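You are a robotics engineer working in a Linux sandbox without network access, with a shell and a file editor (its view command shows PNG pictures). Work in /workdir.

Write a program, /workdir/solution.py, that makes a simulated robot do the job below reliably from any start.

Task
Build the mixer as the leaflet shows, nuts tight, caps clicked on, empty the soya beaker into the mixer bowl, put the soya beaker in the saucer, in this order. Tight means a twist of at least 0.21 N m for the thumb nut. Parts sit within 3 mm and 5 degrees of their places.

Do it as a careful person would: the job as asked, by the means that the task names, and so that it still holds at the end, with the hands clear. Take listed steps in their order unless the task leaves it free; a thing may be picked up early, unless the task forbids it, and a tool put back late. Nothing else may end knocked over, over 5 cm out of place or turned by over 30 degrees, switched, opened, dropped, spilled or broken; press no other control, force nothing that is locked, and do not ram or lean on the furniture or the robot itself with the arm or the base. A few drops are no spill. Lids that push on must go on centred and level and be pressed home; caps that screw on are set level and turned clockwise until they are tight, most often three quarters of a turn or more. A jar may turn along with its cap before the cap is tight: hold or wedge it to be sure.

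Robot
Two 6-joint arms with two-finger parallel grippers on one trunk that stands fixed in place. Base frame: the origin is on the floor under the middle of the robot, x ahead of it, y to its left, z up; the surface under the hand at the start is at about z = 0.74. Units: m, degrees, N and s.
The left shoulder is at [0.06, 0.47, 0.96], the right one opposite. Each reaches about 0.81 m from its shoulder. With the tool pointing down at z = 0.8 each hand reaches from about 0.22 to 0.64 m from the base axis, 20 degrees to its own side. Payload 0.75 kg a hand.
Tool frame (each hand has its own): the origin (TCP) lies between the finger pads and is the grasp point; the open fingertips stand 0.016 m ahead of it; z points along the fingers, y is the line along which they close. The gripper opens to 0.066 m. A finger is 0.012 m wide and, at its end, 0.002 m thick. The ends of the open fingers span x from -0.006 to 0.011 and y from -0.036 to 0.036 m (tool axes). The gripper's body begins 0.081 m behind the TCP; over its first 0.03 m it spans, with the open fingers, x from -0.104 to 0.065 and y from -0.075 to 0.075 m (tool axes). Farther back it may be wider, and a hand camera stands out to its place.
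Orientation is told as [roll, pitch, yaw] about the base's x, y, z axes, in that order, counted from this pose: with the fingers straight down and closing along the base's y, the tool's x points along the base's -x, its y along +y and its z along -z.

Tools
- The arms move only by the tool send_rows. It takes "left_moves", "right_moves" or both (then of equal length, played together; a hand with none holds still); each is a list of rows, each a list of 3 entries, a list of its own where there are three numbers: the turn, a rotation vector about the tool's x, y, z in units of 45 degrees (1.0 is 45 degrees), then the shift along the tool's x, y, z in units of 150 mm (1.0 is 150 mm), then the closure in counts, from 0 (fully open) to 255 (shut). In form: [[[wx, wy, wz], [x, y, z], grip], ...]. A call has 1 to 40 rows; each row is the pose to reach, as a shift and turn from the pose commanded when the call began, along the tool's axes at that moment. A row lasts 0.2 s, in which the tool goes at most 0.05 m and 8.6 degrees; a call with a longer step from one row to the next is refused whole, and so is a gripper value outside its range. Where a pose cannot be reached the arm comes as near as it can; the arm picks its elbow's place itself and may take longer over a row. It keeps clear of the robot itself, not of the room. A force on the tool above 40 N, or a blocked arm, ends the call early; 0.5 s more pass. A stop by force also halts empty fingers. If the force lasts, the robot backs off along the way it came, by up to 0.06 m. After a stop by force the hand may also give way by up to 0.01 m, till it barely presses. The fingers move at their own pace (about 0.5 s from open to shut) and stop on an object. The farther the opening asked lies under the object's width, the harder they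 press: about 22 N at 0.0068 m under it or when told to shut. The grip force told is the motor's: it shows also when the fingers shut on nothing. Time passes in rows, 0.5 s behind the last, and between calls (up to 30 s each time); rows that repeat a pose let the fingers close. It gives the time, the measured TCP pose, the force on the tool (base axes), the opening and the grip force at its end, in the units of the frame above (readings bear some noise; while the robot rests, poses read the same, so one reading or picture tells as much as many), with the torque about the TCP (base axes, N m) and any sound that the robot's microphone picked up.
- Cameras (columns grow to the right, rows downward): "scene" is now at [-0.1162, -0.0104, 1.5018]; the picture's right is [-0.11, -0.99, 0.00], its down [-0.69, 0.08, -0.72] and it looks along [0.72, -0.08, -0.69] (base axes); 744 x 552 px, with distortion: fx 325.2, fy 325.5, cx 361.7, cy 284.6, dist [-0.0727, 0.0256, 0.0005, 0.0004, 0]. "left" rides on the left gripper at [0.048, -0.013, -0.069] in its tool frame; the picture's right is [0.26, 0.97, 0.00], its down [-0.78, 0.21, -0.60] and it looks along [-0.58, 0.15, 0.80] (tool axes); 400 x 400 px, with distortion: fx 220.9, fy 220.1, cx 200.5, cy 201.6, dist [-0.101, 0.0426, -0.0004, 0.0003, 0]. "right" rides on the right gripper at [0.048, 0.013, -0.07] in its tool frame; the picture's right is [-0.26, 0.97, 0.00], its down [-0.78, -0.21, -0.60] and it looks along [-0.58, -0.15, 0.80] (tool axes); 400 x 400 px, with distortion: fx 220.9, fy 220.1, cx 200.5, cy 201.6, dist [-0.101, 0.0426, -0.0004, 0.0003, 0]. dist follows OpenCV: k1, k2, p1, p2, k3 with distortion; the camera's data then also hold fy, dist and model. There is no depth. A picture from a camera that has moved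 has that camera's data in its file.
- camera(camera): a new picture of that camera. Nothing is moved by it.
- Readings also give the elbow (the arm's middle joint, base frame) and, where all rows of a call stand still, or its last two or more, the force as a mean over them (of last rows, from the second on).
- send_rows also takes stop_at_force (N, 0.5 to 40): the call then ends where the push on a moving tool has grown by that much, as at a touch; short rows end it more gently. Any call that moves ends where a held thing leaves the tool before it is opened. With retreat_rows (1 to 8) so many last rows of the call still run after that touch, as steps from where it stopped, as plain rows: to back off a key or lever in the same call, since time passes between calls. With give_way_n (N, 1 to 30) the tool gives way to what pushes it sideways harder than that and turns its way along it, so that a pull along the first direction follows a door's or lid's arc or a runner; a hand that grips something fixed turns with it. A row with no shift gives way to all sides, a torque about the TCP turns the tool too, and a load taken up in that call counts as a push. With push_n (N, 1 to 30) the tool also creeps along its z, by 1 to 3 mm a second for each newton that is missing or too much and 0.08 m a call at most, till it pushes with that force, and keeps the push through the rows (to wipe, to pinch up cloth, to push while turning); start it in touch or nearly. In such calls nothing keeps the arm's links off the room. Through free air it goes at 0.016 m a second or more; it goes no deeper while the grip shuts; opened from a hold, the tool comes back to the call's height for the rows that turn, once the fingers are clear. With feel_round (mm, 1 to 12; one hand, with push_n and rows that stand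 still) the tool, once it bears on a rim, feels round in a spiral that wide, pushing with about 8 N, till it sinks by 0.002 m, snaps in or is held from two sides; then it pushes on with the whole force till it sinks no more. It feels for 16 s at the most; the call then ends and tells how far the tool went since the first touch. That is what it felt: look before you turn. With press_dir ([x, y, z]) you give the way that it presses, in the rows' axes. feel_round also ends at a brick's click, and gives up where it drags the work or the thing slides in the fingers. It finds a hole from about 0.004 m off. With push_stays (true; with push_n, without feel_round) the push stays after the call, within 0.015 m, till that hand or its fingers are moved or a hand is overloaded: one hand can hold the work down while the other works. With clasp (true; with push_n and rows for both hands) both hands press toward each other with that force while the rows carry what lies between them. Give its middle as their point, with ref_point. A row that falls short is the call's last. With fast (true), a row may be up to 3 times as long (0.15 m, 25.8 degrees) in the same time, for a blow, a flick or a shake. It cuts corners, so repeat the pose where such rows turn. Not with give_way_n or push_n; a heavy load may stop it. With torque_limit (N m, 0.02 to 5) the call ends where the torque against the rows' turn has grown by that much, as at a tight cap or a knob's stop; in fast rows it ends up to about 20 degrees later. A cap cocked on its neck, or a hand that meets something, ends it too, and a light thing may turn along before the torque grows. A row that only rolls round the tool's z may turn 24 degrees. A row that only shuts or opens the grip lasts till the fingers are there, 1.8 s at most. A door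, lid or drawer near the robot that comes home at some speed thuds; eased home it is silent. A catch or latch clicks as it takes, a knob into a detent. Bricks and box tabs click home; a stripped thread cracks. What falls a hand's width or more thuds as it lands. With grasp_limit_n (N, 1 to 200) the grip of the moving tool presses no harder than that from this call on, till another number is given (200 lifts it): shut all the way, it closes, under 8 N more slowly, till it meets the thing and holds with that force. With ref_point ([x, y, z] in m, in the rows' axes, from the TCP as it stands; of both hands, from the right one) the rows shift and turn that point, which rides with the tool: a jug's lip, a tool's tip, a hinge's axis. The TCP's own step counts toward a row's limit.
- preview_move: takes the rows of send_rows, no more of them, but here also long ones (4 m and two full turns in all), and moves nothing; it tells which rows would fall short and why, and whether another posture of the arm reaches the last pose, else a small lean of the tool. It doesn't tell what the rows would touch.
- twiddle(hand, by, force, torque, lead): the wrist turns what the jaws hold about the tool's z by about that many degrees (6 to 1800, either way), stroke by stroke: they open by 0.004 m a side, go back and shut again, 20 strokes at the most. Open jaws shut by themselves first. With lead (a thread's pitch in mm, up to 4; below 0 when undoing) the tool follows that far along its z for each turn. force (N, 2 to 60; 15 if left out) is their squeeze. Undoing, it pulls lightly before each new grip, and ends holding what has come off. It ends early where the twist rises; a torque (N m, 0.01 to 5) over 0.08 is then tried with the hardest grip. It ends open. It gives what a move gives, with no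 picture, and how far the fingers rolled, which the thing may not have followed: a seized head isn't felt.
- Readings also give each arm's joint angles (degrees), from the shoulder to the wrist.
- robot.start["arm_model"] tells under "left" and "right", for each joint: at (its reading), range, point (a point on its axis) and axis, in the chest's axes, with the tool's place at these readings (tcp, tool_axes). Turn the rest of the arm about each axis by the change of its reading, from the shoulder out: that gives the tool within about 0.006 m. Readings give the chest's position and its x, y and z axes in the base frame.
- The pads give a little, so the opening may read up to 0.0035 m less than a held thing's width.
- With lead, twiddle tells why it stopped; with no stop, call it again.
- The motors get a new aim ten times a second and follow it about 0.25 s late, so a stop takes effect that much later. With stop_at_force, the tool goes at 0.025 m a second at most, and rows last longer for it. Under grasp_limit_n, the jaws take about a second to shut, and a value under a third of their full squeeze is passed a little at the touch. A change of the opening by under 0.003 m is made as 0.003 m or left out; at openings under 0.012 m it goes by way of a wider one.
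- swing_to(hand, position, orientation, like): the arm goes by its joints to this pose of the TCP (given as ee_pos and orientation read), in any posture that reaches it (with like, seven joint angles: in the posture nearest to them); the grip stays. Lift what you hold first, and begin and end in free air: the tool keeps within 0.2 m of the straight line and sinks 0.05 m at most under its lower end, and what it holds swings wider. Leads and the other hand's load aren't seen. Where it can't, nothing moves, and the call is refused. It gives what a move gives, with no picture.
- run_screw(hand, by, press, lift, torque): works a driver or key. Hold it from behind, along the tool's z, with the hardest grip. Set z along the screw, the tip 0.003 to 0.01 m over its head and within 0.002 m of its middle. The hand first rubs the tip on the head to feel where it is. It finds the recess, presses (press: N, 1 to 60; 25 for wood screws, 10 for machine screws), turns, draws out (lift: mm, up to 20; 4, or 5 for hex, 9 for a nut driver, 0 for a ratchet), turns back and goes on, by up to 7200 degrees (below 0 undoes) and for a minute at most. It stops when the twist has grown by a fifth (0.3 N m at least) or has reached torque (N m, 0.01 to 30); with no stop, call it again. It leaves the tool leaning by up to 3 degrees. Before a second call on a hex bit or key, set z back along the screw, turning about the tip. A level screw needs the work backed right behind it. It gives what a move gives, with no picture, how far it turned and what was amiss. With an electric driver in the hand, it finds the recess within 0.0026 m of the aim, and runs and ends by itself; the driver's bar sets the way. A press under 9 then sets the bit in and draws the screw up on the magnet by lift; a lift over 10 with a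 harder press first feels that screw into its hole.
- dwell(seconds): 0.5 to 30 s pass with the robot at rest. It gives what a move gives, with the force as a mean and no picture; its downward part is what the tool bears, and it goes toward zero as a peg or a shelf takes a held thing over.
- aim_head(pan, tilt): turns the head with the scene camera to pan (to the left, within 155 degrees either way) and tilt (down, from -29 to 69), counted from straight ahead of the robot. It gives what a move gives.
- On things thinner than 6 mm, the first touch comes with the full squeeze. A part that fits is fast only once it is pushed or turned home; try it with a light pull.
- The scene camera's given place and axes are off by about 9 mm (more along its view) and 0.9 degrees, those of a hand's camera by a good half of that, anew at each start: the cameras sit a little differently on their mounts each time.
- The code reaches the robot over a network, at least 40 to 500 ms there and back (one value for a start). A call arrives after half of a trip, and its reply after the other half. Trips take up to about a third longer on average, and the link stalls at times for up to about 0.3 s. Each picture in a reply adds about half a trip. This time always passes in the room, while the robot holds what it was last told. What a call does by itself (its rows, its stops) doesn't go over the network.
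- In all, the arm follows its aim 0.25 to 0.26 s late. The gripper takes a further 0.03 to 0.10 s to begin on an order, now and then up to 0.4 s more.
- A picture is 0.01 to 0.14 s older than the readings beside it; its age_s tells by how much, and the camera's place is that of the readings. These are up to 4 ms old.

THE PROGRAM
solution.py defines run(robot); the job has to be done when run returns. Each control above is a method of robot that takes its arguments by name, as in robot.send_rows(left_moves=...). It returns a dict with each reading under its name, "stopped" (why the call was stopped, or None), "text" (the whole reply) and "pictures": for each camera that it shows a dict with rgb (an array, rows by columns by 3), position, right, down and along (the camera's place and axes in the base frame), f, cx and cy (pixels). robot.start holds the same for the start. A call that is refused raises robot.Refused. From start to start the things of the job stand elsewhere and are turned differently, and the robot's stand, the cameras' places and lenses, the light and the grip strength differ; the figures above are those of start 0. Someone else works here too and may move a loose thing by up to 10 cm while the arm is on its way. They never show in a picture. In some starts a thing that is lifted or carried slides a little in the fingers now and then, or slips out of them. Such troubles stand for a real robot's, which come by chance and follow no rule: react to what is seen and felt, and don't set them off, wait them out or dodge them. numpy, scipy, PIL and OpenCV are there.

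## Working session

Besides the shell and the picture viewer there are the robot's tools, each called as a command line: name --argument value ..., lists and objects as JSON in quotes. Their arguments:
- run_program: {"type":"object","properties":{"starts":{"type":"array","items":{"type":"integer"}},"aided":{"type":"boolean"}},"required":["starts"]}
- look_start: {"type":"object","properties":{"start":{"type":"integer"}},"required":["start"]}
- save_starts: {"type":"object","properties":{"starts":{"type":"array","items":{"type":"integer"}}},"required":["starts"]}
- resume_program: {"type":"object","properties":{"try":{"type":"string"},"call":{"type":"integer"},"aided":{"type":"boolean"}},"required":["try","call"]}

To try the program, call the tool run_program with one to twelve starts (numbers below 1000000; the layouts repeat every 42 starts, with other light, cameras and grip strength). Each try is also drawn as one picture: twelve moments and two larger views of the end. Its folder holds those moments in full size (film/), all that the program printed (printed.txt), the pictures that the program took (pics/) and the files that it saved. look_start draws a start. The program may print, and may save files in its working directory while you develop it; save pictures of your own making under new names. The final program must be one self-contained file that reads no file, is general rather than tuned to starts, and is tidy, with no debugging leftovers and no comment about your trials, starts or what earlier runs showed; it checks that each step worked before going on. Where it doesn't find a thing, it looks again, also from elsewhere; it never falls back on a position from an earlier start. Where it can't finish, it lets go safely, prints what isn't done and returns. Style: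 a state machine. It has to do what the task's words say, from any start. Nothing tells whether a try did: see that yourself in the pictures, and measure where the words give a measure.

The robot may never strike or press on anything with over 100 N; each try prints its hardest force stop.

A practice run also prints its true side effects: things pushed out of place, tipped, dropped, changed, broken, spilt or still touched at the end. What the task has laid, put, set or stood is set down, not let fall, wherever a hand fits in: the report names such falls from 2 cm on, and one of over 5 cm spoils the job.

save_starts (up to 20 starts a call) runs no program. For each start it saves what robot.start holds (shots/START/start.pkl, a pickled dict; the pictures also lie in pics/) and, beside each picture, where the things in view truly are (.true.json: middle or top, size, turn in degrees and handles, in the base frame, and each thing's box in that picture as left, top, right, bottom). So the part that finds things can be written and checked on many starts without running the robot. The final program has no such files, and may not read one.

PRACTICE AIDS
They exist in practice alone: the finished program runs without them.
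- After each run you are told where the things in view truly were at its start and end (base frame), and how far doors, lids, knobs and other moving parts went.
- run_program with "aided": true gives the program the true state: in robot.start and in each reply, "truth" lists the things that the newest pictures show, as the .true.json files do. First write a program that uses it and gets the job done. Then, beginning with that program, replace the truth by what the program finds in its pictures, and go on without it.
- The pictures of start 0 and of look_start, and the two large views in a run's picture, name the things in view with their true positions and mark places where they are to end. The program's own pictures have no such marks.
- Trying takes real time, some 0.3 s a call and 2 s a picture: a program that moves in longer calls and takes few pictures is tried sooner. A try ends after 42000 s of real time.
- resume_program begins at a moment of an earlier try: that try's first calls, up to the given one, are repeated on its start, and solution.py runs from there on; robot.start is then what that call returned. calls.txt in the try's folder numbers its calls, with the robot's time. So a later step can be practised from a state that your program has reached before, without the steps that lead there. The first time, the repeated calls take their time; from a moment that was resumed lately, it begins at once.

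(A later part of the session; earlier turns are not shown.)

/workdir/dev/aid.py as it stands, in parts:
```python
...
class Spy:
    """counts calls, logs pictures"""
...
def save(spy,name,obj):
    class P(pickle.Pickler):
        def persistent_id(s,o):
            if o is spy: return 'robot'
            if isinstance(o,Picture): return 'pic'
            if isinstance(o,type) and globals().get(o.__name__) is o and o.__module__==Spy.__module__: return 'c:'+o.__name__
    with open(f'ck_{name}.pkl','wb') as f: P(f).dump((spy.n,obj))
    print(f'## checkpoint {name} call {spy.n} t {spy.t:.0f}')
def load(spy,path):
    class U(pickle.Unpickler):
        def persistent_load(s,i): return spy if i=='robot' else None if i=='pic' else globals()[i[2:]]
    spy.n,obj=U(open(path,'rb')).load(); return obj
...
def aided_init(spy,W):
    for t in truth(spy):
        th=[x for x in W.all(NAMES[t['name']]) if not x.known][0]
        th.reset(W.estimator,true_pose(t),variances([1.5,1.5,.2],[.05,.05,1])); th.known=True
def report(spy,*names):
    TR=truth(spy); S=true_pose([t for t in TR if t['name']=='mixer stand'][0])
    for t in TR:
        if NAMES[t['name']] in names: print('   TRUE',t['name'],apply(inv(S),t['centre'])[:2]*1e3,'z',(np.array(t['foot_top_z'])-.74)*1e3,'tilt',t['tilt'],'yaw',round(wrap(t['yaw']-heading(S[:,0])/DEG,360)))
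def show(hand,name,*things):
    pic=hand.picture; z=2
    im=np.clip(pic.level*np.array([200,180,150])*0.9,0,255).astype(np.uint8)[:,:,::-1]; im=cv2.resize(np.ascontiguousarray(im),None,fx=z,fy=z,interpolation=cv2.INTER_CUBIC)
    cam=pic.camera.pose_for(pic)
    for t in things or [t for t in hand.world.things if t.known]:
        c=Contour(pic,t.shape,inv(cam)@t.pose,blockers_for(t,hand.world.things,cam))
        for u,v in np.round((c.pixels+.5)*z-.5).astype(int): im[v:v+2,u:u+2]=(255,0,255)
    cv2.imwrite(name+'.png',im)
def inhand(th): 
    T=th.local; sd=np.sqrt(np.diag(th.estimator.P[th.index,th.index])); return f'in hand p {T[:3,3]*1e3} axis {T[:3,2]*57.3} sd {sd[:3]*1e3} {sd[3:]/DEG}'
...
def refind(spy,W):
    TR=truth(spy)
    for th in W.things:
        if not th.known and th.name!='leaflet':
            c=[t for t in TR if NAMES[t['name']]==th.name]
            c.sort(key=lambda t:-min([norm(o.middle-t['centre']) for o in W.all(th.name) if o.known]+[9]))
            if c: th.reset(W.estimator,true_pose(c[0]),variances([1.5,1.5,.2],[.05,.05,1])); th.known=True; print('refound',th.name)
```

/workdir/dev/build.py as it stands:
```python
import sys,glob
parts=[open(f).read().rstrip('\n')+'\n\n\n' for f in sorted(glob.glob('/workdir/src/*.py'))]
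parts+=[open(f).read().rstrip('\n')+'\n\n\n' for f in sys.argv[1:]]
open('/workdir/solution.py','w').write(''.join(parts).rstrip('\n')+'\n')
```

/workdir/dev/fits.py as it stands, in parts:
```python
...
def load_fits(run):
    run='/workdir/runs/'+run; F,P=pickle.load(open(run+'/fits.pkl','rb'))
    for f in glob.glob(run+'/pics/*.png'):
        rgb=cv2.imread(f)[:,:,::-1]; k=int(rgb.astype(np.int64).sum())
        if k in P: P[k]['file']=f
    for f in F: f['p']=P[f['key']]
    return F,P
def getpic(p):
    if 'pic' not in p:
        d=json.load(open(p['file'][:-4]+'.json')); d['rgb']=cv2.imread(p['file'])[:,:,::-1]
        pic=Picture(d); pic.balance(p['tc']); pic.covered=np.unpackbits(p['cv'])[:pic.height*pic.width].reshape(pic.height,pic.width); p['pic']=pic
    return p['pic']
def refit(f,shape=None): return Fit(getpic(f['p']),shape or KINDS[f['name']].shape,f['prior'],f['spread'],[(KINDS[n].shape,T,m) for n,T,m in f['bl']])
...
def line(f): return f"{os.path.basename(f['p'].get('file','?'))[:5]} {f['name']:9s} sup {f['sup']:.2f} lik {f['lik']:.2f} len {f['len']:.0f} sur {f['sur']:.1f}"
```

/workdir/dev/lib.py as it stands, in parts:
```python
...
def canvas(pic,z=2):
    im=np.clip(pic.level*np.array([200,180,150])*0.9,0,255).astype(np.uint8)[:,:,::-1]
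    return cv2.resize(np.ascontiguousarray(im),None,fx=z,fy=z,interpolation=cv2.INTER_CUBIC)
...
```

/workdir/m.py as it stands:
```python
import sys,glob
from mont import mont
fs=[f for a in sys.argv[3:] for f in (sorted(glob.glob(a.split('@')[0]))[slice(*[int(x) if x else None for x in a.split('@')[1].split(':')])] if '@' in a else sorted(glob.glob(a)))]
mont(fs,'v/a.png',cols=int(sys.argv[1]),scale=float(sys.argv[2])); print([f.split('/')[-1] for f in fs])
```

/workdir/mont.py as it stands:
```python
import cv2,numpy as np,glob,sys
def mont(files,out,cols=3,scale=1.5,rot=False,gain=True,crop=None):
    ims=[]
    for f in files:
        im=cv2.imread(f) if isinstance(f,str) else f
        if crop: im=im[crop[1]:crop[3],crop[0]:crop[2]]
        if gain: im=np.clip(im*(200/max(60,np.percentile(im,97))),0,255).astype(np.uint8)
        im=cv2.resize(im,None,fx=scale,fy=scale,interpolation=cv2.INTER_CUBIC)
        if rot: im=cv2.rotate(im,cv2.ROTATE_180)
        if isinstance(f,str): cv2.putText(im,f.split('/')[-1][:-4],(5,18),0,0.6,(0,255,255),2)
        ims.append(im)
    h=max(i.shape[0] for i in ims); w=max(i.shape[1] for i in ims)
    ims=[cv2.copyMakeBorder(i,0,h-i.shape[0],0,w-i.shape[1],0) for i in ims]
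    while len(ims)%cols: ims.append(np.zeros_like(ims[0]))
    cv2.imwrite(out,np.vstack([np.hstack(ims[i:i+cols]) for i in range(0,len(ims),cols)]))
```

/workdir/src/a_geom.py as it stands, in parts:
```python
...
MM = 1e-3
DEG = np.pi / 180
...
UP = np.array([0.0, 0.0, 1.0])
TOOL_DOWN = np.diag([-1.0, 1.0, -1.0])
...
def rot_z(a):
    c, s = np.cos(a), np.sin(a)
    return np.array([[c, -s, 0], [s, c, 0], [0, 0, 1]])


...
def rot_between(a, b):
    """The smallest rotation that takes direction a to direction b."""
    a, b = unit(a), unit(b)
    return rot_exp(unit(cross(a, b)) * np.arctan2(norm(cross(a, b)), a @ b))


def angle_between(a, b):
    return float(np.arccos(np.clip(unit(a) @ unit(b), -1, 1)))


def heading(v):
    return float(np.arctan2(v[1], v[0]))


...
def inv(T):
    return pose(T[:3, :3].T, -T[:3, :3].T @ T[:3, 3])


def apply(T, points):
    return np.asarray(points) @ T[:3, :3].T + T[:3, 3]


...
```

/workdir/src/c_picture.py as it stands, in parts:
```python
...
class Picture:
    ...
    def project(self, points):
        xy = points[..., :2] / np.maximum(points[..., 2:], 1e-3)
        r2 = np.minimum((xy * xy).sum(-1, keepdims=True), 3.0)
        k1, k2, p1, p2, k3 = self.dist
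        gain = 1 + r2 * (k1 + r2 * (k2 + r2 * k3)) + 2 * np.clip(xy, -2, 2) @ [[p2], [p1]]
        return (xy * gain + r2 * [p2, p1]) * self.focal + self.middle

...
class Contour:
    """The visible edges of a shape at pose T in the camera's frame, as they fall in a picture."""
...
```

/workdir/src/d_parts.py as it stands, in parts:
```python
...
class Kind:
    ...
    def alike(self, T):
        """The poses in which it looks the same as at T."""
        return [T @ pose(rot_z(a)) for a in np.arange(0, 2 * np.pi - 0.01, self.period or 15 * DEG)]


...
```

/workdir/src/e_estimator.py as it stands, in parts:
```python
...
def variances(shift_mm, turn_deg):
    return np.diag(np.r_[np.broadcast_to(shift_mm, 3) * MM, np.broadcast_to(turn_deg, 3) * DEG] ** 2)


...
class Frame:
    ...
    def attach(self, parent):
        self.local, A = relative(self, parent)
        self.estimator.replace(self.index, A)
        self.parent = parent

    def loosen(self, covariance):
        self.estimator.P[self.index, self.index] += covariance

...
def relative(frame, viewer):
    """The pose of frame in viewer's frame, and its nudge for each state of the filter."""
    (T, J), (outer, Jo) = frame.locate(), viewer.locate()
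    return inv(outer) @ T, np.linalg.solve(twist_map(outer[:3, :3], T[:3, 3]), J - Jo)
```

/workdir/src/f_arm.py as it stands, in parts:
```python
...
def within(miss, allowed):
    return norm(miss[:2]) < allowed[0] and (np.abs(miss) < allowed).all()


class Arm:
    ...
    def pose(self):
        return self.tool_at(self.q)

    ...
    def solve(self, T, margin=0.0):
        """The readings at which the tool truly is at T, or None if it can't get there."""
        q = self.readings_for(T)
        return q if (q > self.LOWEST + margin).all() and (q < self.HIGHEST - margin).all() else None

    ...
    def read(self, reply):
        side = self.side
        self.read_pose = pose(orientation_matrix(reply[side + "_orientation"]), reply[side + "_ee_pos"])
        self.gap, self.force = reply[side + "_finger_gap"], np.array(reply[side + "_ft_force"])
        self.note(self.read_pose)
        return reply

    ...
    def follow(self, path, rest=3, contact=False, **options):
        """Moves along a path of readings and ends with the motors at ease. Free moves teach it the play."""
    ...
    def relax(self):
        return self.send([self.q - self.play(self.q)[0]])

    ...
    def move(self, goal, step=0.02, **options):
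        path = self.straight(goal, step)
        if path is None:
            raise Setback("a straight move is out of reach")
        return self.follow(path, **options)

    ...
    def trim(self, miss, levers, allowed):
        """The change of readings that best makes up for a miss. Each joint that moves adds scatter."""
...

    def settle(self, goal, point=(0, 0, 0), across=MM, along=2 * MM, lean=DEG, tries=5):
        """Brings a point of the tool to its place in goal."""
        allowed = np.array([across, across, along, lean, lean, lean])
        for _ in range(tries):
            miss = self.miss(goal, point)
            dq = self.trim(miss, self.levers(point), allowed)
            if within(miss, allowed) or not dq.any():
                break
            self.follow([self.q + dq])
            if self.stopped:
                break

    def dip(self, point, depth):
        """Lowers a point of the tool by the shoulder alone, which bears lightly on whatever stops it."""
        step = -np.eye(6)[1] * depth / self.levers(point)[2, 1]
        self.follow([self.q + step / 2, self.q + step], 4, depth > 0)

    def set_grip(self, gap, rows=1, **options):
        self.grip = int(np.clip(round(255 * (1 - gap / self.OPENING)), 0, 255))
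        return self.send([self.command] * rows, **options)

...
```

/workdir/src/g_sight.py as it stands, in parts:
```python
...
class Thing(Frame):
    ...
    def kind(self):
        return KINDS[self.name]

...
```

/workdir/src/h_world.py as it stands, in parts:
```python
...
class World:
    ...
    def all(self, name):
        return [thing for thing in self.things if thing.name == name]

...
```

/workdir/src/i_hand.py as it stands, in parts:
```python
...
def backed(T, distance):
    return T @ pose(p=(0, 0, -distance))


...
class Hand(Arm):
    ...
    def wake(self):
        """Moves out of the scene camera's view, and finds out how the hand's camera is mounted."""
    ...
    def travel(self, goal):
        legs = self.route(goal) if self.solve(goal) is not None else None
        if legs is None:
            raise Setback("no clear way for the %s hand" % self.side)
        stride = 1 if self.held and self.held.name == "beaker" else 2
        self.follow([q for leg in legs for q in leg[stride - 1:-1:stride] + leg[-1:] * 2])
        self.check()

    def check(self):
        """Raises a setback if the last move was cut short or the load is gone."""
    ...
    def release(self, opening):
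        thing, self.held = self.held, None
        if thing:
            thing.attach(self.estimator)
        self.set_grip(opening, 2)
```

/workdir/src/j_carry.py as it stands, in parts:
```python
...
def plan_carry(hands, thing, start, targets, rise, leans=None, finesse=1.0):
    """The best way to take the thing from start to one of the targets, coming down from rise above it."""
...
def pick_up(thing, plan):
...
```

run_program --starts '[8]'

```text
start 8: the program ran to its end; ended at 111 s after 53 calls; force stops 0; side effects: none; picture: runs/028_start8/film.png
truly, at the start (base frame, m): mixer stand middle [0.454, -0.064, 0.808], turned 79.0 degrees; mixer bowl middle [0.534, 0.247, 0.776], turned 163.0 degrees; mixer paddle middle [0.581, -0.298, 0.807], turned 180.0 degrees; mixer bridge middle [0.268, -0.053, 0.745], turned -93.0 degrees; long sleeve middle [0.294, -0.269, 0.795], turned -90.0 degrees; long sleeve middle [0.294, -0.329, 0.795], turned -90.0 degrees; shaft bush middle [0.549, -0.433, 0.75], turned 96.0 degrees; mixer crank middle [0.469, -0.507, 0.757], turned 73.0 degrees; thumb nut middle [0.364, -0.298, 0.747], turned -62.0 degrees; thumb nut middle [0.439, -0.266, 0.747], turned -115.0 degrees; shaft cap middle [0.373, -0.352, 0.748], turned 172.0 degrees; crank cap middle [0.486, -0.367, 0.751], turned 171.0 degrees; soya beaker middle [0.375, 0.152, 0.783], turned -86.0 degrees; saucer top [0.32, 0.267, 0.744], turned 160.0 degrees; saucer middle [0.32, 0.267, 0.746], turned 160.0 degrees; peg board middle [0.266, -0.344, 0.753], turned -90.0 degrees
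truly, at the end (base frame, m): mixer stand middle [0.454, -0.064, 0.808], turned 79.0 degrees; mixer bowl middle [0.534, 0.247, 0.776], turned 163.0 degrees; mixer paddle middle [0.581, -0.298, 0.807], turned 180.0 degrees; mixer bridge middle [0.268, -0.053, 0.745], turned -93.0 degrees; long sleeve middle [0.294, -0.269, 0.795], turned -90.0 degrees; long sleeve middle [0.294, -0.329, 0.795], turned -90.0 degrees; shaft bush middle [0.549, -0.433, 0.75], turned 96.0 degrees; mixer crank middle [0.469, -0.507, 0.757], turned 73.0 degrees; thumb nut middle [0.364, -0.298, 0.747], turned -62.0 degrees; thumb nut middle [0.439, -0.266, 0.747], turned -115.0 degrees; shaft cap middle [0.373, -0.352, 0.748], turned 172.0 degrees; crank cap middle [0.486, -0.367, 0.751], turned 171.0 degrees; soya beaker middle [0.375, 0.152, 0.783], turned -86.0 degrees; saucer top [0.32, 0.267, 0.744], turned 160.0 degrees; peg board middle [0.266, -0.344, 0.753], turned -90.0 degrees; saucer middle [0.32, 0.267, 0.746], turned 160.0 degrees
post [38.3  25.89 66.53 -0.1  87.68  0.11]
[0.67] dip [-0.32 -0.23] -7.7 up 8.1
[1.43 0.93 0.79 0.38] dip [ 0.17 -0.2 ] -8.4 up 8.6
[2.27 1.22 1.43 0.81 0.29] dip [-0.33 -0.07] -7.4 up 9.5
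[4.91 0.24] dip [ 0.53 -0.09] -10.8 up 9.7
[-0.    0.1   0.03  0.01  0.08 -0.04 -0.    0.06 -0.03 -0.01 -0.05 -0.06]
post [50.94 41.08 39.81 -0.1  98.71  0.03]
[0.31 0.46] dip [-0.18 -0.41] -8.4 up 8.5
[2.57 0.59 1.01 0.72 0.53] dip [-0.5   0.22] -10.6 up 7.8
[4.05 0.1 ] dip [-1.22 -0.72] -7.5 up 8.7
[4.03 1.23 0.52] dip [0.8  1.03] -12.1 up 7.6
[-0.11  0.49 -0.45 -0.15  0.19 -0.07  0.    0.13 -0.25 -0.02 -0.12 -0.05]
post [ 26.55 -14.71 122.87   0.11  71.34  -0.19]
[0.31] dip [-0.21 -0.18] -10.8 up 10.7
[3.25 0.84 0.6 ] dip [-0.19 -0.07] -11.1 up 9.6
[1.64 0.78 0.15] dip [-0.56 -0.06] -9.7 up 9.7
[2.6  0.83 0.59] dip [-0.86  0.03] -10.3 up 9.6
[-0.08  0.03 -0.19 -0.04 -0.1   0.03  0.01  0.08 -0.25 -0.02 -0.11 -0.06]
         ~^^^^^^^
  File "solution.py", line 1578, in run
    R.move(raised(T,.02)); print('post',R.q/DEG)
    ~~~~~~^^^^^^^^^^^^^^^
  File "solution.py", line 998, in move
    raise Setback("a straight move is out of reach")
<run_path>.Setback: a straight move is out of reach
```

```bash
cd /workdir; python - <<'EOF'
s=open('src/f_arm.py').read()
a=s.index('    def settle(self'); b=s.index('    def dip(')
s=s[:a]+'''    def settle(self, goal, point=(0, 0, 0), across=MM, along=2 * MM, lean=DEG, tries=5, hover=0.0):
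        """Brings a point of the tool to its place in goal, or to where a dip by hover will take it there."""
        allowed = np.array([across, across, along, lean, lean, lean])
        for _ in range(tries):
            miss, levers = self.miss(goal, point), self.levers(point)
            if hover:
                shear = np.eye(6)
                shear[:2, 2] = -levers[:2, 1] / levers[2, 1]
                miss, levers = shear @ miss + np.eye(6)[2] * hover, shear @ levers
            dq = self.trim(miss, levers, allowed)
            if within(miss, allowed) or not dq.any():
                break
            self.follow([self.q + dq])
            if self.stopped:
                break

'''+s[b:]
open('src/f_arm.py','w').write(s)
EOF
cat > src/k_seat.py <<'EOF'
# ---------------------------------------------------------------------------
# Fitting a held part onto a pin or into a hole
# ---------------------------------------------------------------------------

# Where a part belongs: its pose on a parent, the height over that pose at which it first has to
# find its way in, and the height from which it comes down.
Seat = namedtuple("Seat", "parent local entry rise")

HOVER = 4 * MM
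SEARCH = [np.zeros(3)] * 2 + [rot_z(a * DEG)[:, 0] * r * MM for r, turns in
                              ((1.2, (0, 180, 60, 240, 120, 300)), (0, (0,)), (2.3, range(30, 1100, 135)))
                              for a in turns]


class Fitting:
    """Brings the part in a hand down to its seat."""

    def __init__(self, hand, seat, plan):
        self.hand, self.seat, self.thing = hand, seat, hand.held
        self.local = inv(seat.parent.pose) @ plan.target
        self.tool_axes = (plan.target @ plan.grasp)[:3, :3]
        self.offset = np.zeros(3)

    @property
    def foot(self):
        return self.thing.local[:3, 3]

    @property
    def height(self):
        return (self.thing.pose - self.seat.parent.pose @ self.local)[2, 3]

    def goal(self, height):
        """The tool's pose that holds the part upright at a height over its seat."""
        seated = self.seat.parent.pose @ self.local
        R = seated[:3, :3] if self.thing.kind.period else self.tool_axes @ self.thing.local[:3, :3]
        return pose(rot_between(R[:, 2], UP) @ R, seated[:3, 3] + self.offset + UP * height) @ inv(self.thing.local)

    def look(self):
        return self.hand.look(self.seat.parent, self.thing, others=2)

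    def approach(self):
        hand, seat = self.hand, self.seat
        hand.travel(self.goal(seat.rise + 0.02))
        self.look()
        hand.move(self.goal(seat.rise + 0.006))
        hand.check()
        self.look()
        if seat.rise > seat.entry + MM:
            hand.settle(self.goal(seat.rise + HOVER), self.foot, across=1.2 * MM, tries=3)
            hand.move(self.goal(seat.entry + HOVER), 0.008, contact=True)
            hand.check()
            self.look()

    def find_way_in(self, entry, depth=7 * MM):
        """Pecks at the entry, on and then around where it is seen, until the part sinks in."""
        hand = self.hand
        for count, self.offset in enumerate(SEARCH):
            hand.settle(self.goal(entry), self.foot, across=0.7 * MM, along=2 * MM, tries=4, hover=HOVER)
            hand.dip(self.foot, self.height - entry + depth)
            hand.check()
            self.pecked(entry)
            if self.height < entry - 0.5 * depth:
                self.offset = self.offset / 2
                return True
            hand.dip(self.foot, -HOVER)
            if count % 2 == 0:
                self.look()
        return False

    def pecked(self, entry):
        pass

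    def bottom_out(self):
        """Goes down the rest of the way. True if the part gets there."""
        hand = self.hand
        if self.height > 6 * MM:
            hand.move(self.goal(3 * MM), 0.008, contact=True)
        for push in (5 * MM, 10 * MM, 16 * MM):
            hand.dip(self.foot, max(self.height, 0) + push)
            hand.check()
            if self.height < 2 * MM:
                break
        hand.relax()
        return self.height < 3 * MM
EOF
cat > dev/x6.py <<'EOF'
def rel(th,parent,local):
    T,A=relative(th,parent); return f'rel {(T[:3,3]-local[:3,3])*1e3} lean {T[:2,2]/DEG} yaw {heading(T[:,0])/DEG:.1f}'
def pecked(self,entry):
    S=self.seat.parent.pose@self.local; print(f'   peck off {self.offset[:2]*1e3} at {(self.thing.pose-S)[:2,3]*1e3} sank {(entry-self.height)*1e3:.1f} F {self.hand.force}')
Fitting.pecked=pecked
at=lambda x,z:pose(p=[x*MM,0,z*MM])
def seat_once(spy,W,hands,th,seat,tag,stop=False,**kw):
    parent=seat.parent
    plan=plan_carry(hands,th,th.pose,th.kind.alike(parent.pose@seat.local),seat.rise+.02,**kw)
    h=plan.hand; print(tag,'plan',h.side,round(plan.cost,2),'q1',np.round(h.solve(plan.target@plan.grasp)/DEG),'lean',round(angle_between(plan.grasp[:3,2],-UP)/DEG))
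    pick_up(th,plan); print(' gap',h.gap,inhand(th)[:62]); show(h,tag+'_0')
    F=Fitting(h,seat,plan); F.approach(); print(' over',rel(th,parent,F.local),inhand(th)[:62]); show(h,tag+'_1')
    if stop: return F
    return finish(spy,F,tag,plan.pinch.width)
def finish(spy,F,tag,width):
    h,th,parent=F.hand,F.thing,F.seat.parent
    if not F.find_way_in(F.seat.entry): raise RuntimeError('not in')
    print(' bottom',F.bottom_out(),rel(th,parent,F.local),h.force); print(' look',F.look(),rel(th,parent,F.local),inhand(th)[:62]); show(h,tag+'_2')
    h.release(min(.066,width+.012)); th.attach(parent); th.loosen(variances(1,1))
    h.move(backed(h.pose,.035)); print(' look',h.look(th,parent),rel(th,parent,F.local)); show(h,tag+'_3'); report(spy,th.name)
    return F
def seat_try(spy,W,hands,th,seat,*a,**k):
    for _ in range(3):
        try: return seat_once(spy,W,hands,th,seat,*a,**k)
        except Setback as e:
            print('SETBACK',e); h=hands[0]
            if h.held: raise
            h.set_grip(.04); h.move(backed(h.pose,.04)); h.travel(h.home); refind(spy,W)
def begin(robot):
    spy=Spy(robot); W=World(); L,R=Hand(spy,W,'left'),Hand(spy,W,'right')
    for h in(L,R): h.wake()
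    aided_init(spy,W)
    for h in(L,R):
        for p,a in(([.4,-.3*h.sign,1.0],0.5),([.4,-.18*h.sign,.98],1.2)):
            h.travel(pose(rot_z(a*h.sign)@TOOL_DOWN,p)); h.look(others=6)
        h.travel(h.home)
    save(spy,'init',(W,L,R)); return spy,W,L,R
EOF
cat > dev/y.py <<'EOF'
@guarded
def run(robot):
    spy,W,L,R=begin(robot); S=W['stand']
    seat_try(spy,W,[L],W['bowl'],Seat(S,at(0,14),.006,.006),'bowl'); L.travel(L.home); save(spy,'bowl',(W,L,R))
    seat_try(spy,W,[R],W['paddle'],Seat(W['bowl'],at(0,6),.014,.014),'paddle'); save(spy,'paddle',(W,L,R))
    for k,(th,x) in enumerate(zip(W.all('sleeve'),(-125,125))):
        seat_try(spy,W,[R],th,Seat(S,at(x,14),.123,.123),f'sleeve{k}'); save(spy,f'sleeve{k}',(W,L,R))
    seat_try(spy,W,[R],W['bridge'],Seat(S,at(0,109),.028,.044),'bridge'); save(spy,'bridge',(W,L,R))
EOF
python dev/build.py dev/aid.py dev/x6.py dev/y.py
```

```text
(no output)
```

run_program --starts '[1]' --aided true

```text
start 1: the program ran to its end; ended at 507 s after 289 calls; force stops 0; side effects: none; picture: runs/029_start1/film.png
truly, at the start (base frame, m): mixer stand middle [0.44, -0.045, 0.808], turned -90.0 degrees; mixer bowl middle [0.573, 0.257, 0.776], turned 89.0 degrees; mixer paddle middle [0.53, -0.303, 0.807], turned 82.0 degrees; mixer bridge middle [0.264, -0.048, 0.745], turned -90.0 degrees; long sleeve middle [0.319, -0.241, 0.795], turned -94.0 degrees; long sleeve middle [0.314, -0.301, 0.795], turned -94.0 degrees; shaft bush middle [0.443, -0.451, 0.75], turned 144.0 degrees; mixer crank middle [0.286, -0.558, 0.757], turned 137.0 degrees; thumb nut middle [0.316, -0.392, 0.755], turned -27.0 degrees; thumb nut middle [0.531, -0.506, 0.747], turned 65.0 degrees; shaft cap middle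 [0.329, -0.099, 0.748], turned 1.0 degrees; crank cap middle [0.416, -0.391, 0.751], turned 17.0 degrees; soya beaker middle [0.316, 0.16, 0.783], turned 166.0 degrees; saucer top [0.297, 0.333, 0.744], turned 33.0 degrees; saucer middle [0.297, 0.333, 0.746], turned 33.0 degrees; peg board middle [0.285, -0.314, 0.753], turned -94.0 degrees
truly, at the end (base frame, m): mixer stand middle [0.44, -0.045, 0.808], turned -90.0 degrees; mixer bowl middle [0.441, -0.044, 0.79], turned 41.0 degrees; mixer paddle middle [0.442, -0.044, 0.825], turned 134.0 degrees; mixer bridge middle [0.264, -0.048, 0.745], turned -90.0 degrees; long sleeve middle [0.318, -0.241, 0.795], turned -94.0 degrees; long sleeve middle [0.44, -0.171, 0.801], turned -83.0 degrees; shaft bush middle [0.443, -0.451, 0.75], turned 144.0 degrees; mixer crank middle [0.286, -0.558, 0.757], turned 137.0 degrees; thumb nut middle [0.316, -0.392, 0.755], turned -27.0 degrees; thumb nut middle [0.531, -0.506, 0.747], turned 65.0 degrees; shaft cap middle [0.329, -0.099, 0.748], turned 1.0 degrees; crank cap middle [0.416, -0.391, 0.751], turned 17.0 degrees; soya beaker middle [0.316, 0.16, 0.783], turned 166.0 degrees; saucer top [0.297, 0.333, 0.744], turned 33.0 degrees; peg board middle [0.285, -0.314, 0.753], turned -94.0 degrees; leaflet middle [0.762, -0.081, 0.873], turned -88.0 degrees
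out of reach, approached as far as the arm can
sleeve0 plan right 1.38 q1 [  65.   58.   50.  -48.   50. -104.] lean 45
SETBACK the right arm was stopped: right hand out of reach, approached as far as the arm can
sleeve0 plan right 1.38 q1 [  65.   58.   50.  -48.   50. -104.] lean 45
SETBACK the right arm was stopped: right hand out of reach, approached as far as the arm can
## checkpoint sleeve0 call 189 t 333
sleeve1 plan right 0.0 q1 [ 39.  36.  81.  -3.  64. -34.] lean 0
 gap 0.0182 in hand p [ 2.46  0.43 79.43] axis [  0.63  -0.29 -57.3 ] sd [
 over rel [ -2.15   2.97 128.09] lean [ 0.02 -0.41] yaw 0.2 in hand p [ 2.86  0.44 79.34] axis [  0.43  -0.22 -57.3 ] sd [
   peck off [0. 0.] at [0.55 0.04] sank -1.6 F [2.6 1.4 4.3]
   peck off [0. 0.] at [0.52 0.58] sank -1.4 F [-2.7 -2.6  4.3]
   peck off [1.2 0. ] at [1.56 0.35] sank -1.5 F [-8.5 -6.4 -1.7]
   peck off [-1.2  0. ] at [0.86 1.81] sank -1.5 F [ 0.5 -1.1  4.5]
   peck off [0.6  1.04] at [0.38 0.3 ] sank -1.8 F [-10.8  -9.8  -4.2]
   peck off [-0.6  -1.04] at [0.54 0.77] sank -1.4 F [-11.   -9.1  -1.9]
   peck off [-0.6   1.04] at [-0.81  0.77] sank -1.0 F [-4.6 -4.9  1.7]
   peck off [ 0.6  -1.04] at [ 0.7  -0.92] sank -1.0 F [1.6 0.7 4.1]
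   peck off [0. 0.] at [-0.04  0.26] sank -1.1 F [2.2 2.4 4.5]
   peck off [1.99 1.15] at [1.58 1.49] sank -1.4 F [-1.5 -1.5  2.2]
   peck off [-2.22  0.6 ] at [-2.05  0.46] sank -1.2 F [-2.9 -1.2  3.3]
   peck off [ 1.15 -1.99] at [ 2.94 -2.49] sank -1.0 F [3.1 3.  5.5]
   peck off [0.6  2.22] at [2.61 3.14] sank -0.9 F [1.1 1.4 6.4]
   peck off [-1.99 -1.15] at [-1.05 -1.31] sank 5.7 F [-3.8 -2.6 -1.9]
 bottom True rel [ 3.02 -2.08  1.5 ] lean [-0.84  0.46] yaw -0.1 [-3.8 -2.1 -2.2]
 look True rel [ 1.49 -0.64  0.48] lean [-0.66  0.15] yaw -0.3 in hand p [ 3.36  0.42 78.73] axis [ -0.33  -0.26 -57.3 ] sd [
 look True rel [ 1.39 -0.24  0.95] lean [ 0.03 -0.15] yaw -0.3
   TRUE long sleeve [ 196. -122.] z [  8. 103.] tilt 0 yaw -4
   TRUE long sleeve [126.   0.] z [ 14. 109.] tilt 0 yaw 7
## checkpoint sleeve1 call 289 t 506
  File "solution.py", line 1686, in seat_try
    try: return seat_once(spy,W,hands,th,seat,*a,**k)
                ~~~~~~~~~^^^^^^^^^^^^^^^^^^^^^^^^^^^^
  File "solution.py", line 1672, in seat_once
    h=plan.hand; print(tag,'plan',h.side,round(plan.cost,2),'q1',np.round(h.solve(plan.target@plan.grasp)/DEG),'lean',round(angle_between(plan.grasp[:3,2],-UP)/DEG))
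      ^^^^^^^^^
AttributeError: 'NoneType' object has no attribute 'hand'
```

```bash
cd /workdir; cut -c1-170 runs/029_start1/printed.txt | head -70
```

```text
## checkpoint init call 29 t 42
bowl plan left 0.09 q1 [-65.  47.  66.  14.  54.  32.] lean 15
 gap 0.0026 in hand p [ 0.88 65.25 82.67] axis [  0.01  14.95 -55.32] sd [
 over rel [ 1.22 -0.69 10.  ] lean [0.23 0.07] yaw 134.4 in hand p [-2.19 59.87 84.72] axis [ -0.66  16.64 -54.83] sd [
   peck off [0. 0.] at [-0.28  2.28] sank 4.6 F [-5.6 11.  -3. ]
 bottom True rel [-2.69  0.3   0.79] lean [1.39 0.22] yaw 134.1 [ 0.5 -1.6 -2. ]
 look False rel [-2.23 -0.15  1.58] lean [ 1.07 -0.81] yaw 134.2 in hand p [-2.94 60.55 83.85] axis [ -0.39  15.56 -55.14] sd [
 look False rel [-1.29 -0.32  1.66] lean [-0.06 -0.03] yaw 134.2
   TRUE mixer bowl [0. 1.] z [14. 86.] tilt 0 yaw 131
## checkpoint bowl call 56 t 87
paddle plan right 0.13 q1 [  54.   48.   55.  -17.   73. -105.] lean 15
 gap 0.0112 in hand p [-22.58  -0.03  95.09] axis [ 14.93   0.06 -55.32] s
 over rel [ 1.99 -0.96 13.93] lean [-0.27  0.53] yaw 89.8 in hand p [-23.04   0.07  97.62] axis [ 14.84  -0.04 -55.34] s
   peck off [0. 0.] at [-1.45  1.41] sank -0.7 F [-6.2 -9.9 -1.9]
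   peck off [0. 0.] at [0.77 0.92] sank 0.0 F [-0.1  1.9  2.1]
   peck off [1.2 0. ] at [ 0.83 -2.84] sank 1.6 F [ 2.4  2.8 -0.7]
   peck off [-1.2  0. ] at [-1.6  -0.51] sank -0.1 F [ 6.5 10.3  5.9]
   peck off [0.6  1.04] at [0.46 2.13] sank -0.2 F [5.5 7.6 3.8]
   peck off [-0.6  -1.04] at [-0.56 -0.46] sank -0.8 F [1.3 3.  0.8]
   peck off [-0.6   1.04] at [-0.42  1.28] sank -0.1 F [-4.7 -6.6 -0.7]
   peck off [ 0.6  -1.04] at [ 0.62 -3.08] sank 2.0 F [-3.7 -4.8 -2.4]
   peck off [0. 0.] at [ 0.42 -0.83] sank 0.1 F [-3.3 -4.2 -2.7]
   peck off [1.99 1.15] at [4.61 0.66] sank 0.4 F [-5.4 -8.9 -1.9]
   peck off [-2.22  0.6 ] at [-3.22  0.62] sank 0.1 F [6.9 9.7 2.3]
   peck off [ 1.15 -1.99] at [ 0.09 -3.66] sank 3.6 F [ 0.  -0.5 -2.3]
 bottom True rel [ 0.57 -2.29  1.06] lean [0.36 0.73] yaw 89.8 [-3.  -3.3 -2.4]
 look True rel [ 2.24 -1.03  0.12] lean [0.31 0.79] yaw 89.9 in hand p [-23.35   0.22  97.49] axis [ 14.92  -0.15 -55.32] s
 look True rel [ 2.5  -0.77  0.1 ] lean [0.2  0.06] yaw 89.7
   TRUE mixer paddle [-1.  2.] z [ 18. 151.] tilt 0 yaw -136
## checkpoint paddle call 146 t 244
sleeve0 plan right 1.38 q1 [  65.   58.   50.  -48.   49. -104.] lean 45
SETBACK the right arm was stopped: right hand out of reach, approached as far as the arm can
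sleeve0 plan right 1.38 q1 [  65.   58.   50.  -48.   50. -104.] lean 45
SETBACK the right arm was stopped: right hand out of reach, approached as far as the arm can
sleeve0 plan right 1.38 q1 [  65.   58.   50.  -48.   50. -104.] lean 45
SETBACK the right arm was stopped: right hand out of reach, approached as far as the arm can
## checkpoint sleeve0 call 189 t 333
sleeve1 plan right 0.0 q1 [ 39.  36.  81.  -3.  64. -34.] lean 0
 gap 0.0182 in hand p [ 2.46  0.43 79.43] axis [  0.63  -0.29 -57.3 ] sd [
 over rel [ -2.15   2.97 128.09] lean [ 0.02 -0.41] yaw 0.2 in hand p [ 2.86  0.44 79.34] axis [  0.43  -0.22 -57.3 ] sd [
   peck off [0. 0.] at [0.55 0.04] sank -1.6 F [2.6 1.4 4.3]
   peck off [0. 0.] at [0.52 0.58] sank -1.4 F [-2.7 -2.6  4.3]
   peck off [1.2 0. ] at [1.56 0.35] sank -1.5 F [-8.5 -6.4 -1.7]
   peck off [-1.2  0. ] at [0.86 1.81] sank -1.5 F [ 0.5 -1.1  4.5]
   peck off [0.6  1.04] at [0.38 0.3 ] sank -1.8 F [-10.8  -9.8  -4.2]
   peck off [-0.6  -1.04] at [0.54 0.77] sank -1.4 F [-11.   -9.1  -1.9]
   peck off [-0.6   1.04] at [-0.81  0.77] sank -1.0 F [-4.6 -4.9  1.7]
   peck off [ 0.6  -1.04] at [ 0.7  -0.92] sank -1.0 F [1.6 0.7 4.1]
   peck off [0. 0.] at [-0.04  0.26] sank -1.1 F [2.2 2.4 4.5]
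   peck off [1.99 1.15] at [1.58 1.49] sank -1.4 F [-1.5 -1.5  2.2]
   peck off [-2.22  0.6 ] at [-2.05  0.46] sank -1.2 F [-2.9 -1.2  3.3]
   peck off [ 1.15 -1.99] at [ 2.94 -2.49] sank -1.0 F [3.1 3.  5.5]
   peck off [0.6  2.22] at [2.61 3.14] sank -0.9 F [1.1 1.4 6.4]
   peck off [-1.99 -1.15] at [-1.05 -1.31] sank 5.7 F [-3.8 -2.6 -1.9]
 bottom True rel [ 3.02 -2.08  1.5 ] lean [-0.84  0.46] yaw -0.1 [-3.8 -2.1 -2.2]
 look True rel [ 1.49 -0.64  0.48] lean [-0.66  0.15] yaw -0.3 in hand p [ 3.36  0.42 78.73] axis [ -0.33  -0.26 -57.3 ] sd [
 look True rel [ 1.39 -0.24  0.95] lean [ 0.03 -0.15] yaw -0.3
   TRUE long sleeve [ 196. -122.] z [  8. 103.] tilt 0 yaw -4
   TRUE long sleeve [126.   0.] z [ 14. 109.] tilt 0 yaw 7
## checkpoint sleeve1 call 289 t 506
  File "solution.py", line 1686, in seat_try
    try: return seat_once(spy,W,hands,th,seat,*a,**k)
                ~~~~~~~~~^^^^^^^^^^^^^^^^^^^^^^^^^^^^
  File "solution.py", line 1672, in seat_once
    h=plan.hand; print(tag,'plan',h.side,round(plan.cost,2),'q1',np.round(h.solve(plan.target@plan.grasp)/DEG),'lean',round(angle_between(plan.grasp[:3,2],-UP)/DEG))
      ^^^^^^^^^
AttributeError: 'NoneType' object has no attribute 'hand'
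```

```bash
cd /workdir; python m.py 3 0.55 runs/029_start1/bowl_2.png runs/029_start1/paddle_1.png runs/029_start1/paddle_3.png runs/029_start1/sleeve1_1.png runs/029_start1/sleeve1_2.png runs/029_start1/sleeve1_3.png; python - <<'EOF'
import json,glob
for s in (0,1,2,3,8):
    f=glob.glob(f'shots/{s}/**/*scene*.true.json',recursive=True)[0]; d=json.load(open(f)); d=d if isinstance(d,list) else d['things']
    print([(t['name'][6:],t.get('size')) for t in d if t['name'] in('mixer stand','mixer bridge','mixer bowl')])
EOF
cat dev/fits.py
```

```text
['bowl_2.png', 'paddle_1.png', 'paddle_3.png', 'sleeve1_1.png', 'sleeve1_2.png', 'sleeve1_3.png']
[('stand', [0.29, 0.15, 0.137]), ('bowl', [0.175, 0.175, 0.072]), ('bridge', [0.278, 0.042, 0.01])]
[('stand', [0.29, 0.15, 0.137]), ('bowl', [0.175, 0.175, 0.072]), ('bridge', [0.278, 0.042, 0.01])]
[('stand', [0.29, 0.15, 0.137]), ('bowl', [0.175, 0.175, 0.072]), ('bridge', [0.278, 0.042, 0.01])]
[('stand', [0.29, 0.15, 0.137]), ('bowl', [0.175, 0.175, 0.072]), ('bridge', [0.278, 0.042, 0.01])]
[('stand', [0.29, 0.15, 0.137]), ('bowl', [0.175, 0.175, 0.072]), ('bridge', [0.278, 0.042, 0.01])]
exec(open('/workdir/dev/lib.py').read())
def load_fits(run):
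    run='/workdir/runs/'+run; F,P=pickle.load(open(run+'/fits.pkl','rb'))
    for f in glob.glob(run+'/pics/*.png'):
        rgb=cv2.imread(f)[:,:,::-1]; k=int(rgb.astype(np.int64).sum())
        if k in P: P[k]['file']=f
    for f in F: f['p']=P[f['key']]
    return F,P
def getpic(p):
    if 'pic' not in p:
        d=json.load(open(p['file'][:-4]+'.json')); d['rgb']=cv2.imread(p['file'])[:,:,::-1]
        pic=Picture(d); pic.balance(p['tc']); pic.covered=np.unpackbits(p['cv'])[:pic.height*pic.width].reshape(pic.height,pic.width); p['pic']=pic
    return p['pic']
def refit(f,shape=None): return Fit(getpic(f['p']),shape or KINDS[f['name']].shape,f['prior'],f['spread'],[(KINDS[n].shape,T,m) for n,T,m in f['bl']])
def draw(f,fit=None,z=1.5,crop=False):
    pic=getpic(f['p']); fit=fit or refit(f); bl=fit.blockers
    c0=Contour(pic,fit.shape,f['prior'],bl); c=Contour(pic,fit.shape,fit.pose,bl)
    if crop and c.count:
        lo,hi=c.pixels.min(0),c.pixels.max(0); m=(lo+hi)/2; r=(hi-lo).max()/2+12; size=crop; z=size/(2*r); o=m-r
    else: size=int(400*z); o=np.zeros(2)
    im=cv2.warpAffine(canvas(pic,1),np.array([[z,0,-z*o[0]],[0,z,-z*o[1]]]),(size,size),flags=cv2.INTER_CUBIC)
    for px,col in((c0.pixels,(255,255,0)),(c.pixels,(255,0,255))):
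        for u,v in np.round((px-o)*z).astype(int):
            if 0<=u<size and 0<=v<size: im[v:v+1+(col[1]==0),u:u+1+(col[1]==0)]=col
    cv2.putText(im,f"{os.path.basename(f['p']['file'])[:5]} {f['name']} {fit.support:.2f} l{fit.likeness:.2f} s{fit.surprise:.1f}",(3,14),0,.45,(0,255,255),1)
    return im
def line(f): return f"{os.path.basename(f['p'].get('file','?'))[:5]} {f['name']:9s} sup {f['sup']:.2f} lik {f['lik']:.2f} len {f['len']:.0f} sur {f['sur']:.1f}"
```

View /workdir/v/a.png

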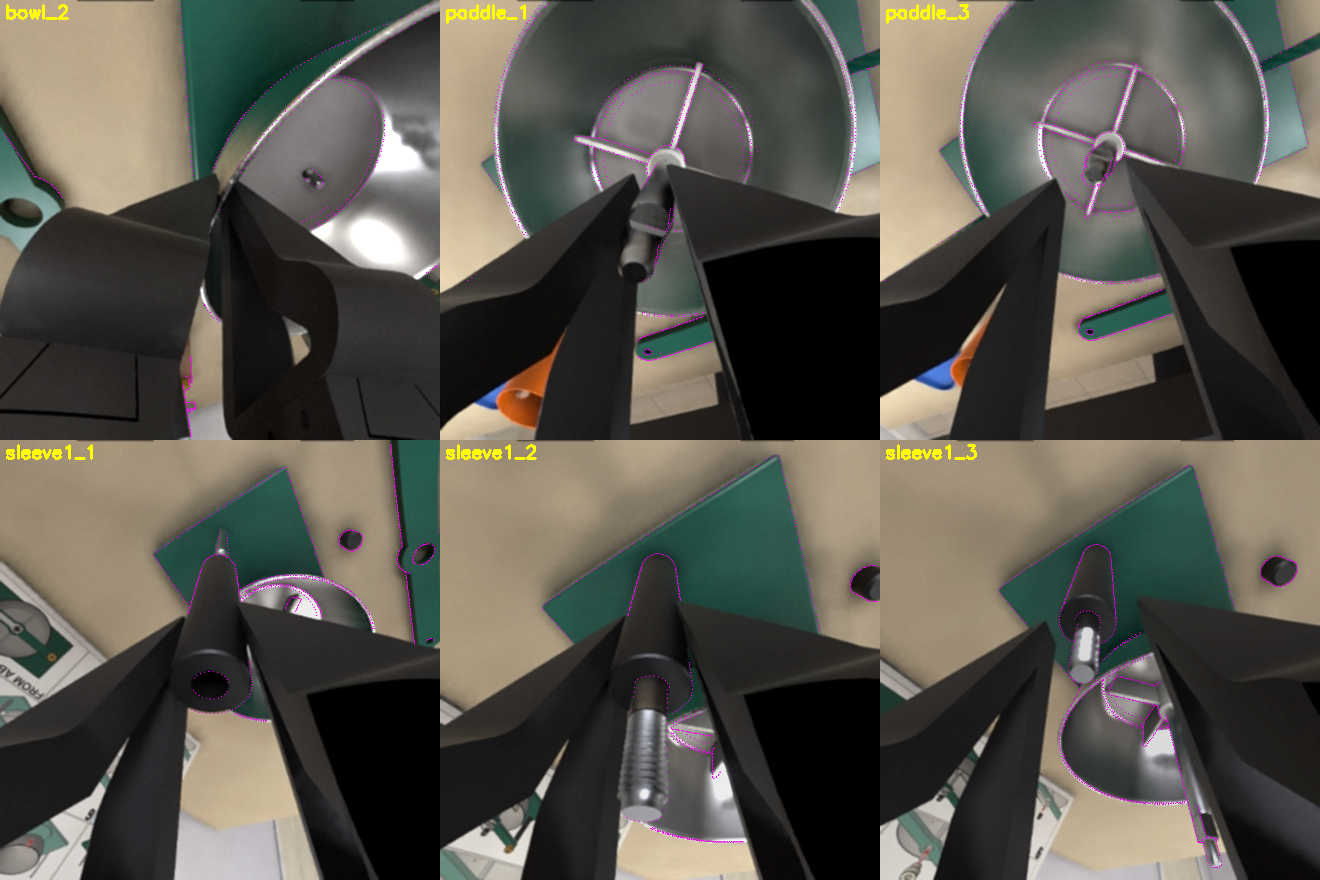

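```bash
cd /workdir; cat > t26.py <<'EOF'
exec(open('dev/fits.py').read())
F,P=load_fits('029_start1')
st=[f for f in F if f['name']=='stand']
for f in st: 
    T=f['p']['cam']@f['pose']; print(line(f),f['p']['side'],np.round(T[:3,3]*1e3,1),np.round(T[:2,2]/DEG,2),round(heading(T[:,0])/DEG,2))
ims=[]
for f in (st[-10],st[-9],st[-2],st[-1]):
    pic=getpic(f['p']); fit=refit(f); T=fit.pose
    for z in (137,12):
        p=pic.project(apply(T,[.125,0,z*MM])); r=40 if z>100 else 60; s=300/(2*r); o=p-r
        im=cv2.warpAffine(canvas(pic,1),np.array([[s,0,-s*o[0]],[0,s,-s*o[1]]]),(300,300),flags=cv2.INTER_CUBIC)
        for u,v in np.round((Contour(pic,fit.shape,T,fit.blockers,2000).pixels-o)*s).astype(int):
            if 0<=u<300 and 0<=v<300: im[v:v+1,u:u+1]=(255,0,255)
        ims.append(im)
cv2.imwrite('v/a.png',np.vstack([np.hstack(ims[0::2]),np.hstack(ims[1::2])]))
EOF
python t26.py | tail -32; grep -n "out of reach" runs/029_start1/calls.txt | head
```

```text
026_l stand     sup 0.68 lik 0.74 len 978 sur 3.7 left [440.4 -47.3 740.6] [-0.03  0.37] -90.28
030_r stand     sup 0.90 lik 0.67 len 474 sur 1.3 right [446.6 -59.4 723.9] [-0.47  2.82] -90.62
032_r stand     sup 0.74 lik 0.75 len 1442 sur 2.6 right [440.9 -47.2 740.1] [ 0.01 -0.07] -90.26
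053_l stand     sup 0.65 lik 0.75 len 384 sur 1.4 left [443.7 -46.1 739.1] [-0.1   0.05] -90.19
055_l stand     sup 0.84 lik 0.97 len 404 sur 0.7 left [440.8 -45.8 738.4] [-0.04 -0.05] -89.83
061_l stand     sup 0.36 lik 0.31 len 539 sur 1.3 left [440.5 -45.1 738.8] [-0.06 -0.05] -89.92
065_l stand     sup 0.39 lik 0.21 len 745 sur 2.3 left [441.  -44.2 739. ] [-0.16 -0.07] -89.59
072_r stand     sup 0.74 lik 0.40 len 672 sur 2.4 right [441.  -42.5 739.9] [-0.24 -0.11] -89.89
074_r stand     sup 0.72 lik 0.56 len 650 sur 0.6 right [439.5 -45.3 738.3] [-0.06 -0.  ] -89.96
084_r stand     sup 0.46 lik 0.10 len 1053 sur 2.4 right [439.6 -43.4 739.7] [-0.13 -0.11] -90.23
086_r stand     sup 0.38 lik 0.08 len 984 sur 0.5 right [439.5 -45.6 738.6] [-0.03 -0.02] -90.1
095_r stand     sup 0.39 lik 0.07 len 1119 sur 1.4 right [439.9 -44.9 739. ] [-0.09 -0.03] -90.1
109_r stand     sup 0.39 lik 0.08 len 1069 sur 1.3 right [440.6 -45.2 739.1] [-0.08 -0.04] -90.22
121_r stand     sup 0.38 lik 0.08 len 935 sur 1.1 right [439.6 -45.1 738.6] [-0.06 -0.11] -90.06
132_r stand     sup 0.40 lik 0.07 len 1078 sur 1.3 right [440.2 -45.4 739. ] [-0.12 -0.05] -90.07
145_r stand     sup 0.41 lik 0.09 len 1037 sur 1.8 right [440.6 -44.8 739.3] [-0.1  -0.05] -90.19
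160_r stand     sup 0.40 lik 0.06 len 1142 sur 1.9 right [440.2 -45.1 739.4] [-0.09 -0.07] -90.17
170_r stand     sup 0.30 lik 0.01 len 861 sur 1.2 right [440.9 -44.8 739.1] [-0.02 -0.07] -90.31
173_r stand     sup 0.48 lik 0.08 len 1236 sur 0.4 right [439.6 -45.1 738.6] [-0.   -0.02] -90.18
239_r stand     sup 0.91 lik 0.56 len 503 sur 0.9 right [442.1 -44.7 738.7] [-0.14 -0.05] -90.37
241_r stand     sup 0.92 lik 0.57 len 529 sur 0.9 right [439.2 -46.  738.1] [0.18 0.06] -90.4
247_r stand     sup 0.91 lik 0.58 len 526 sur 0.7 right [440.9 -45.4 738.7] [-0.01 -0.02] -90.41
257_r stand     sup 0.91 lik 0.56 len 530 sur 0.7 right [440.7 -45.4 738.6] [ 0.02 -0.03] -90.38
269_r stand     sup 0.91 lik 0.57 len 522 sur 0.5 right [440.4 -45.5 738.5] [ 0.05 -0.01] -90.38
281_r stand     sup 0.93 lik 0.58 len 517 sur 0.6 right [440.3 -45.6 738.6] [ 0.05 -0.01] -90.39
292_r stand     sup 0.89 lik 0.55 len 557 sur 0.8 right [439.9 -46.3 738.2] [0.12 0.05] -90.41
302_r stand     sup 0.91 lik 0.57 len 531 sur 0.4 right [441.2 -44.9 738.9] [-0.04 -0.08] -90.43
316_r stand     sup 0.89 lik 0.55 len 572 sur 0.4 right [440.8 -45.4 738.5] [ 0.01 -0.01] -90.43
325_r stand     sup 0.86 lik 0.67 len 755 sur 3.2 right [439.8 -45.7 739.5] [0.15 0.06] -90.06
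328_r stand     sup 0.83 lik 0.58 len 768 sur 1.3 right [439.8 -45.6 738.4] [ 0.1 -0. ] -90.1
```

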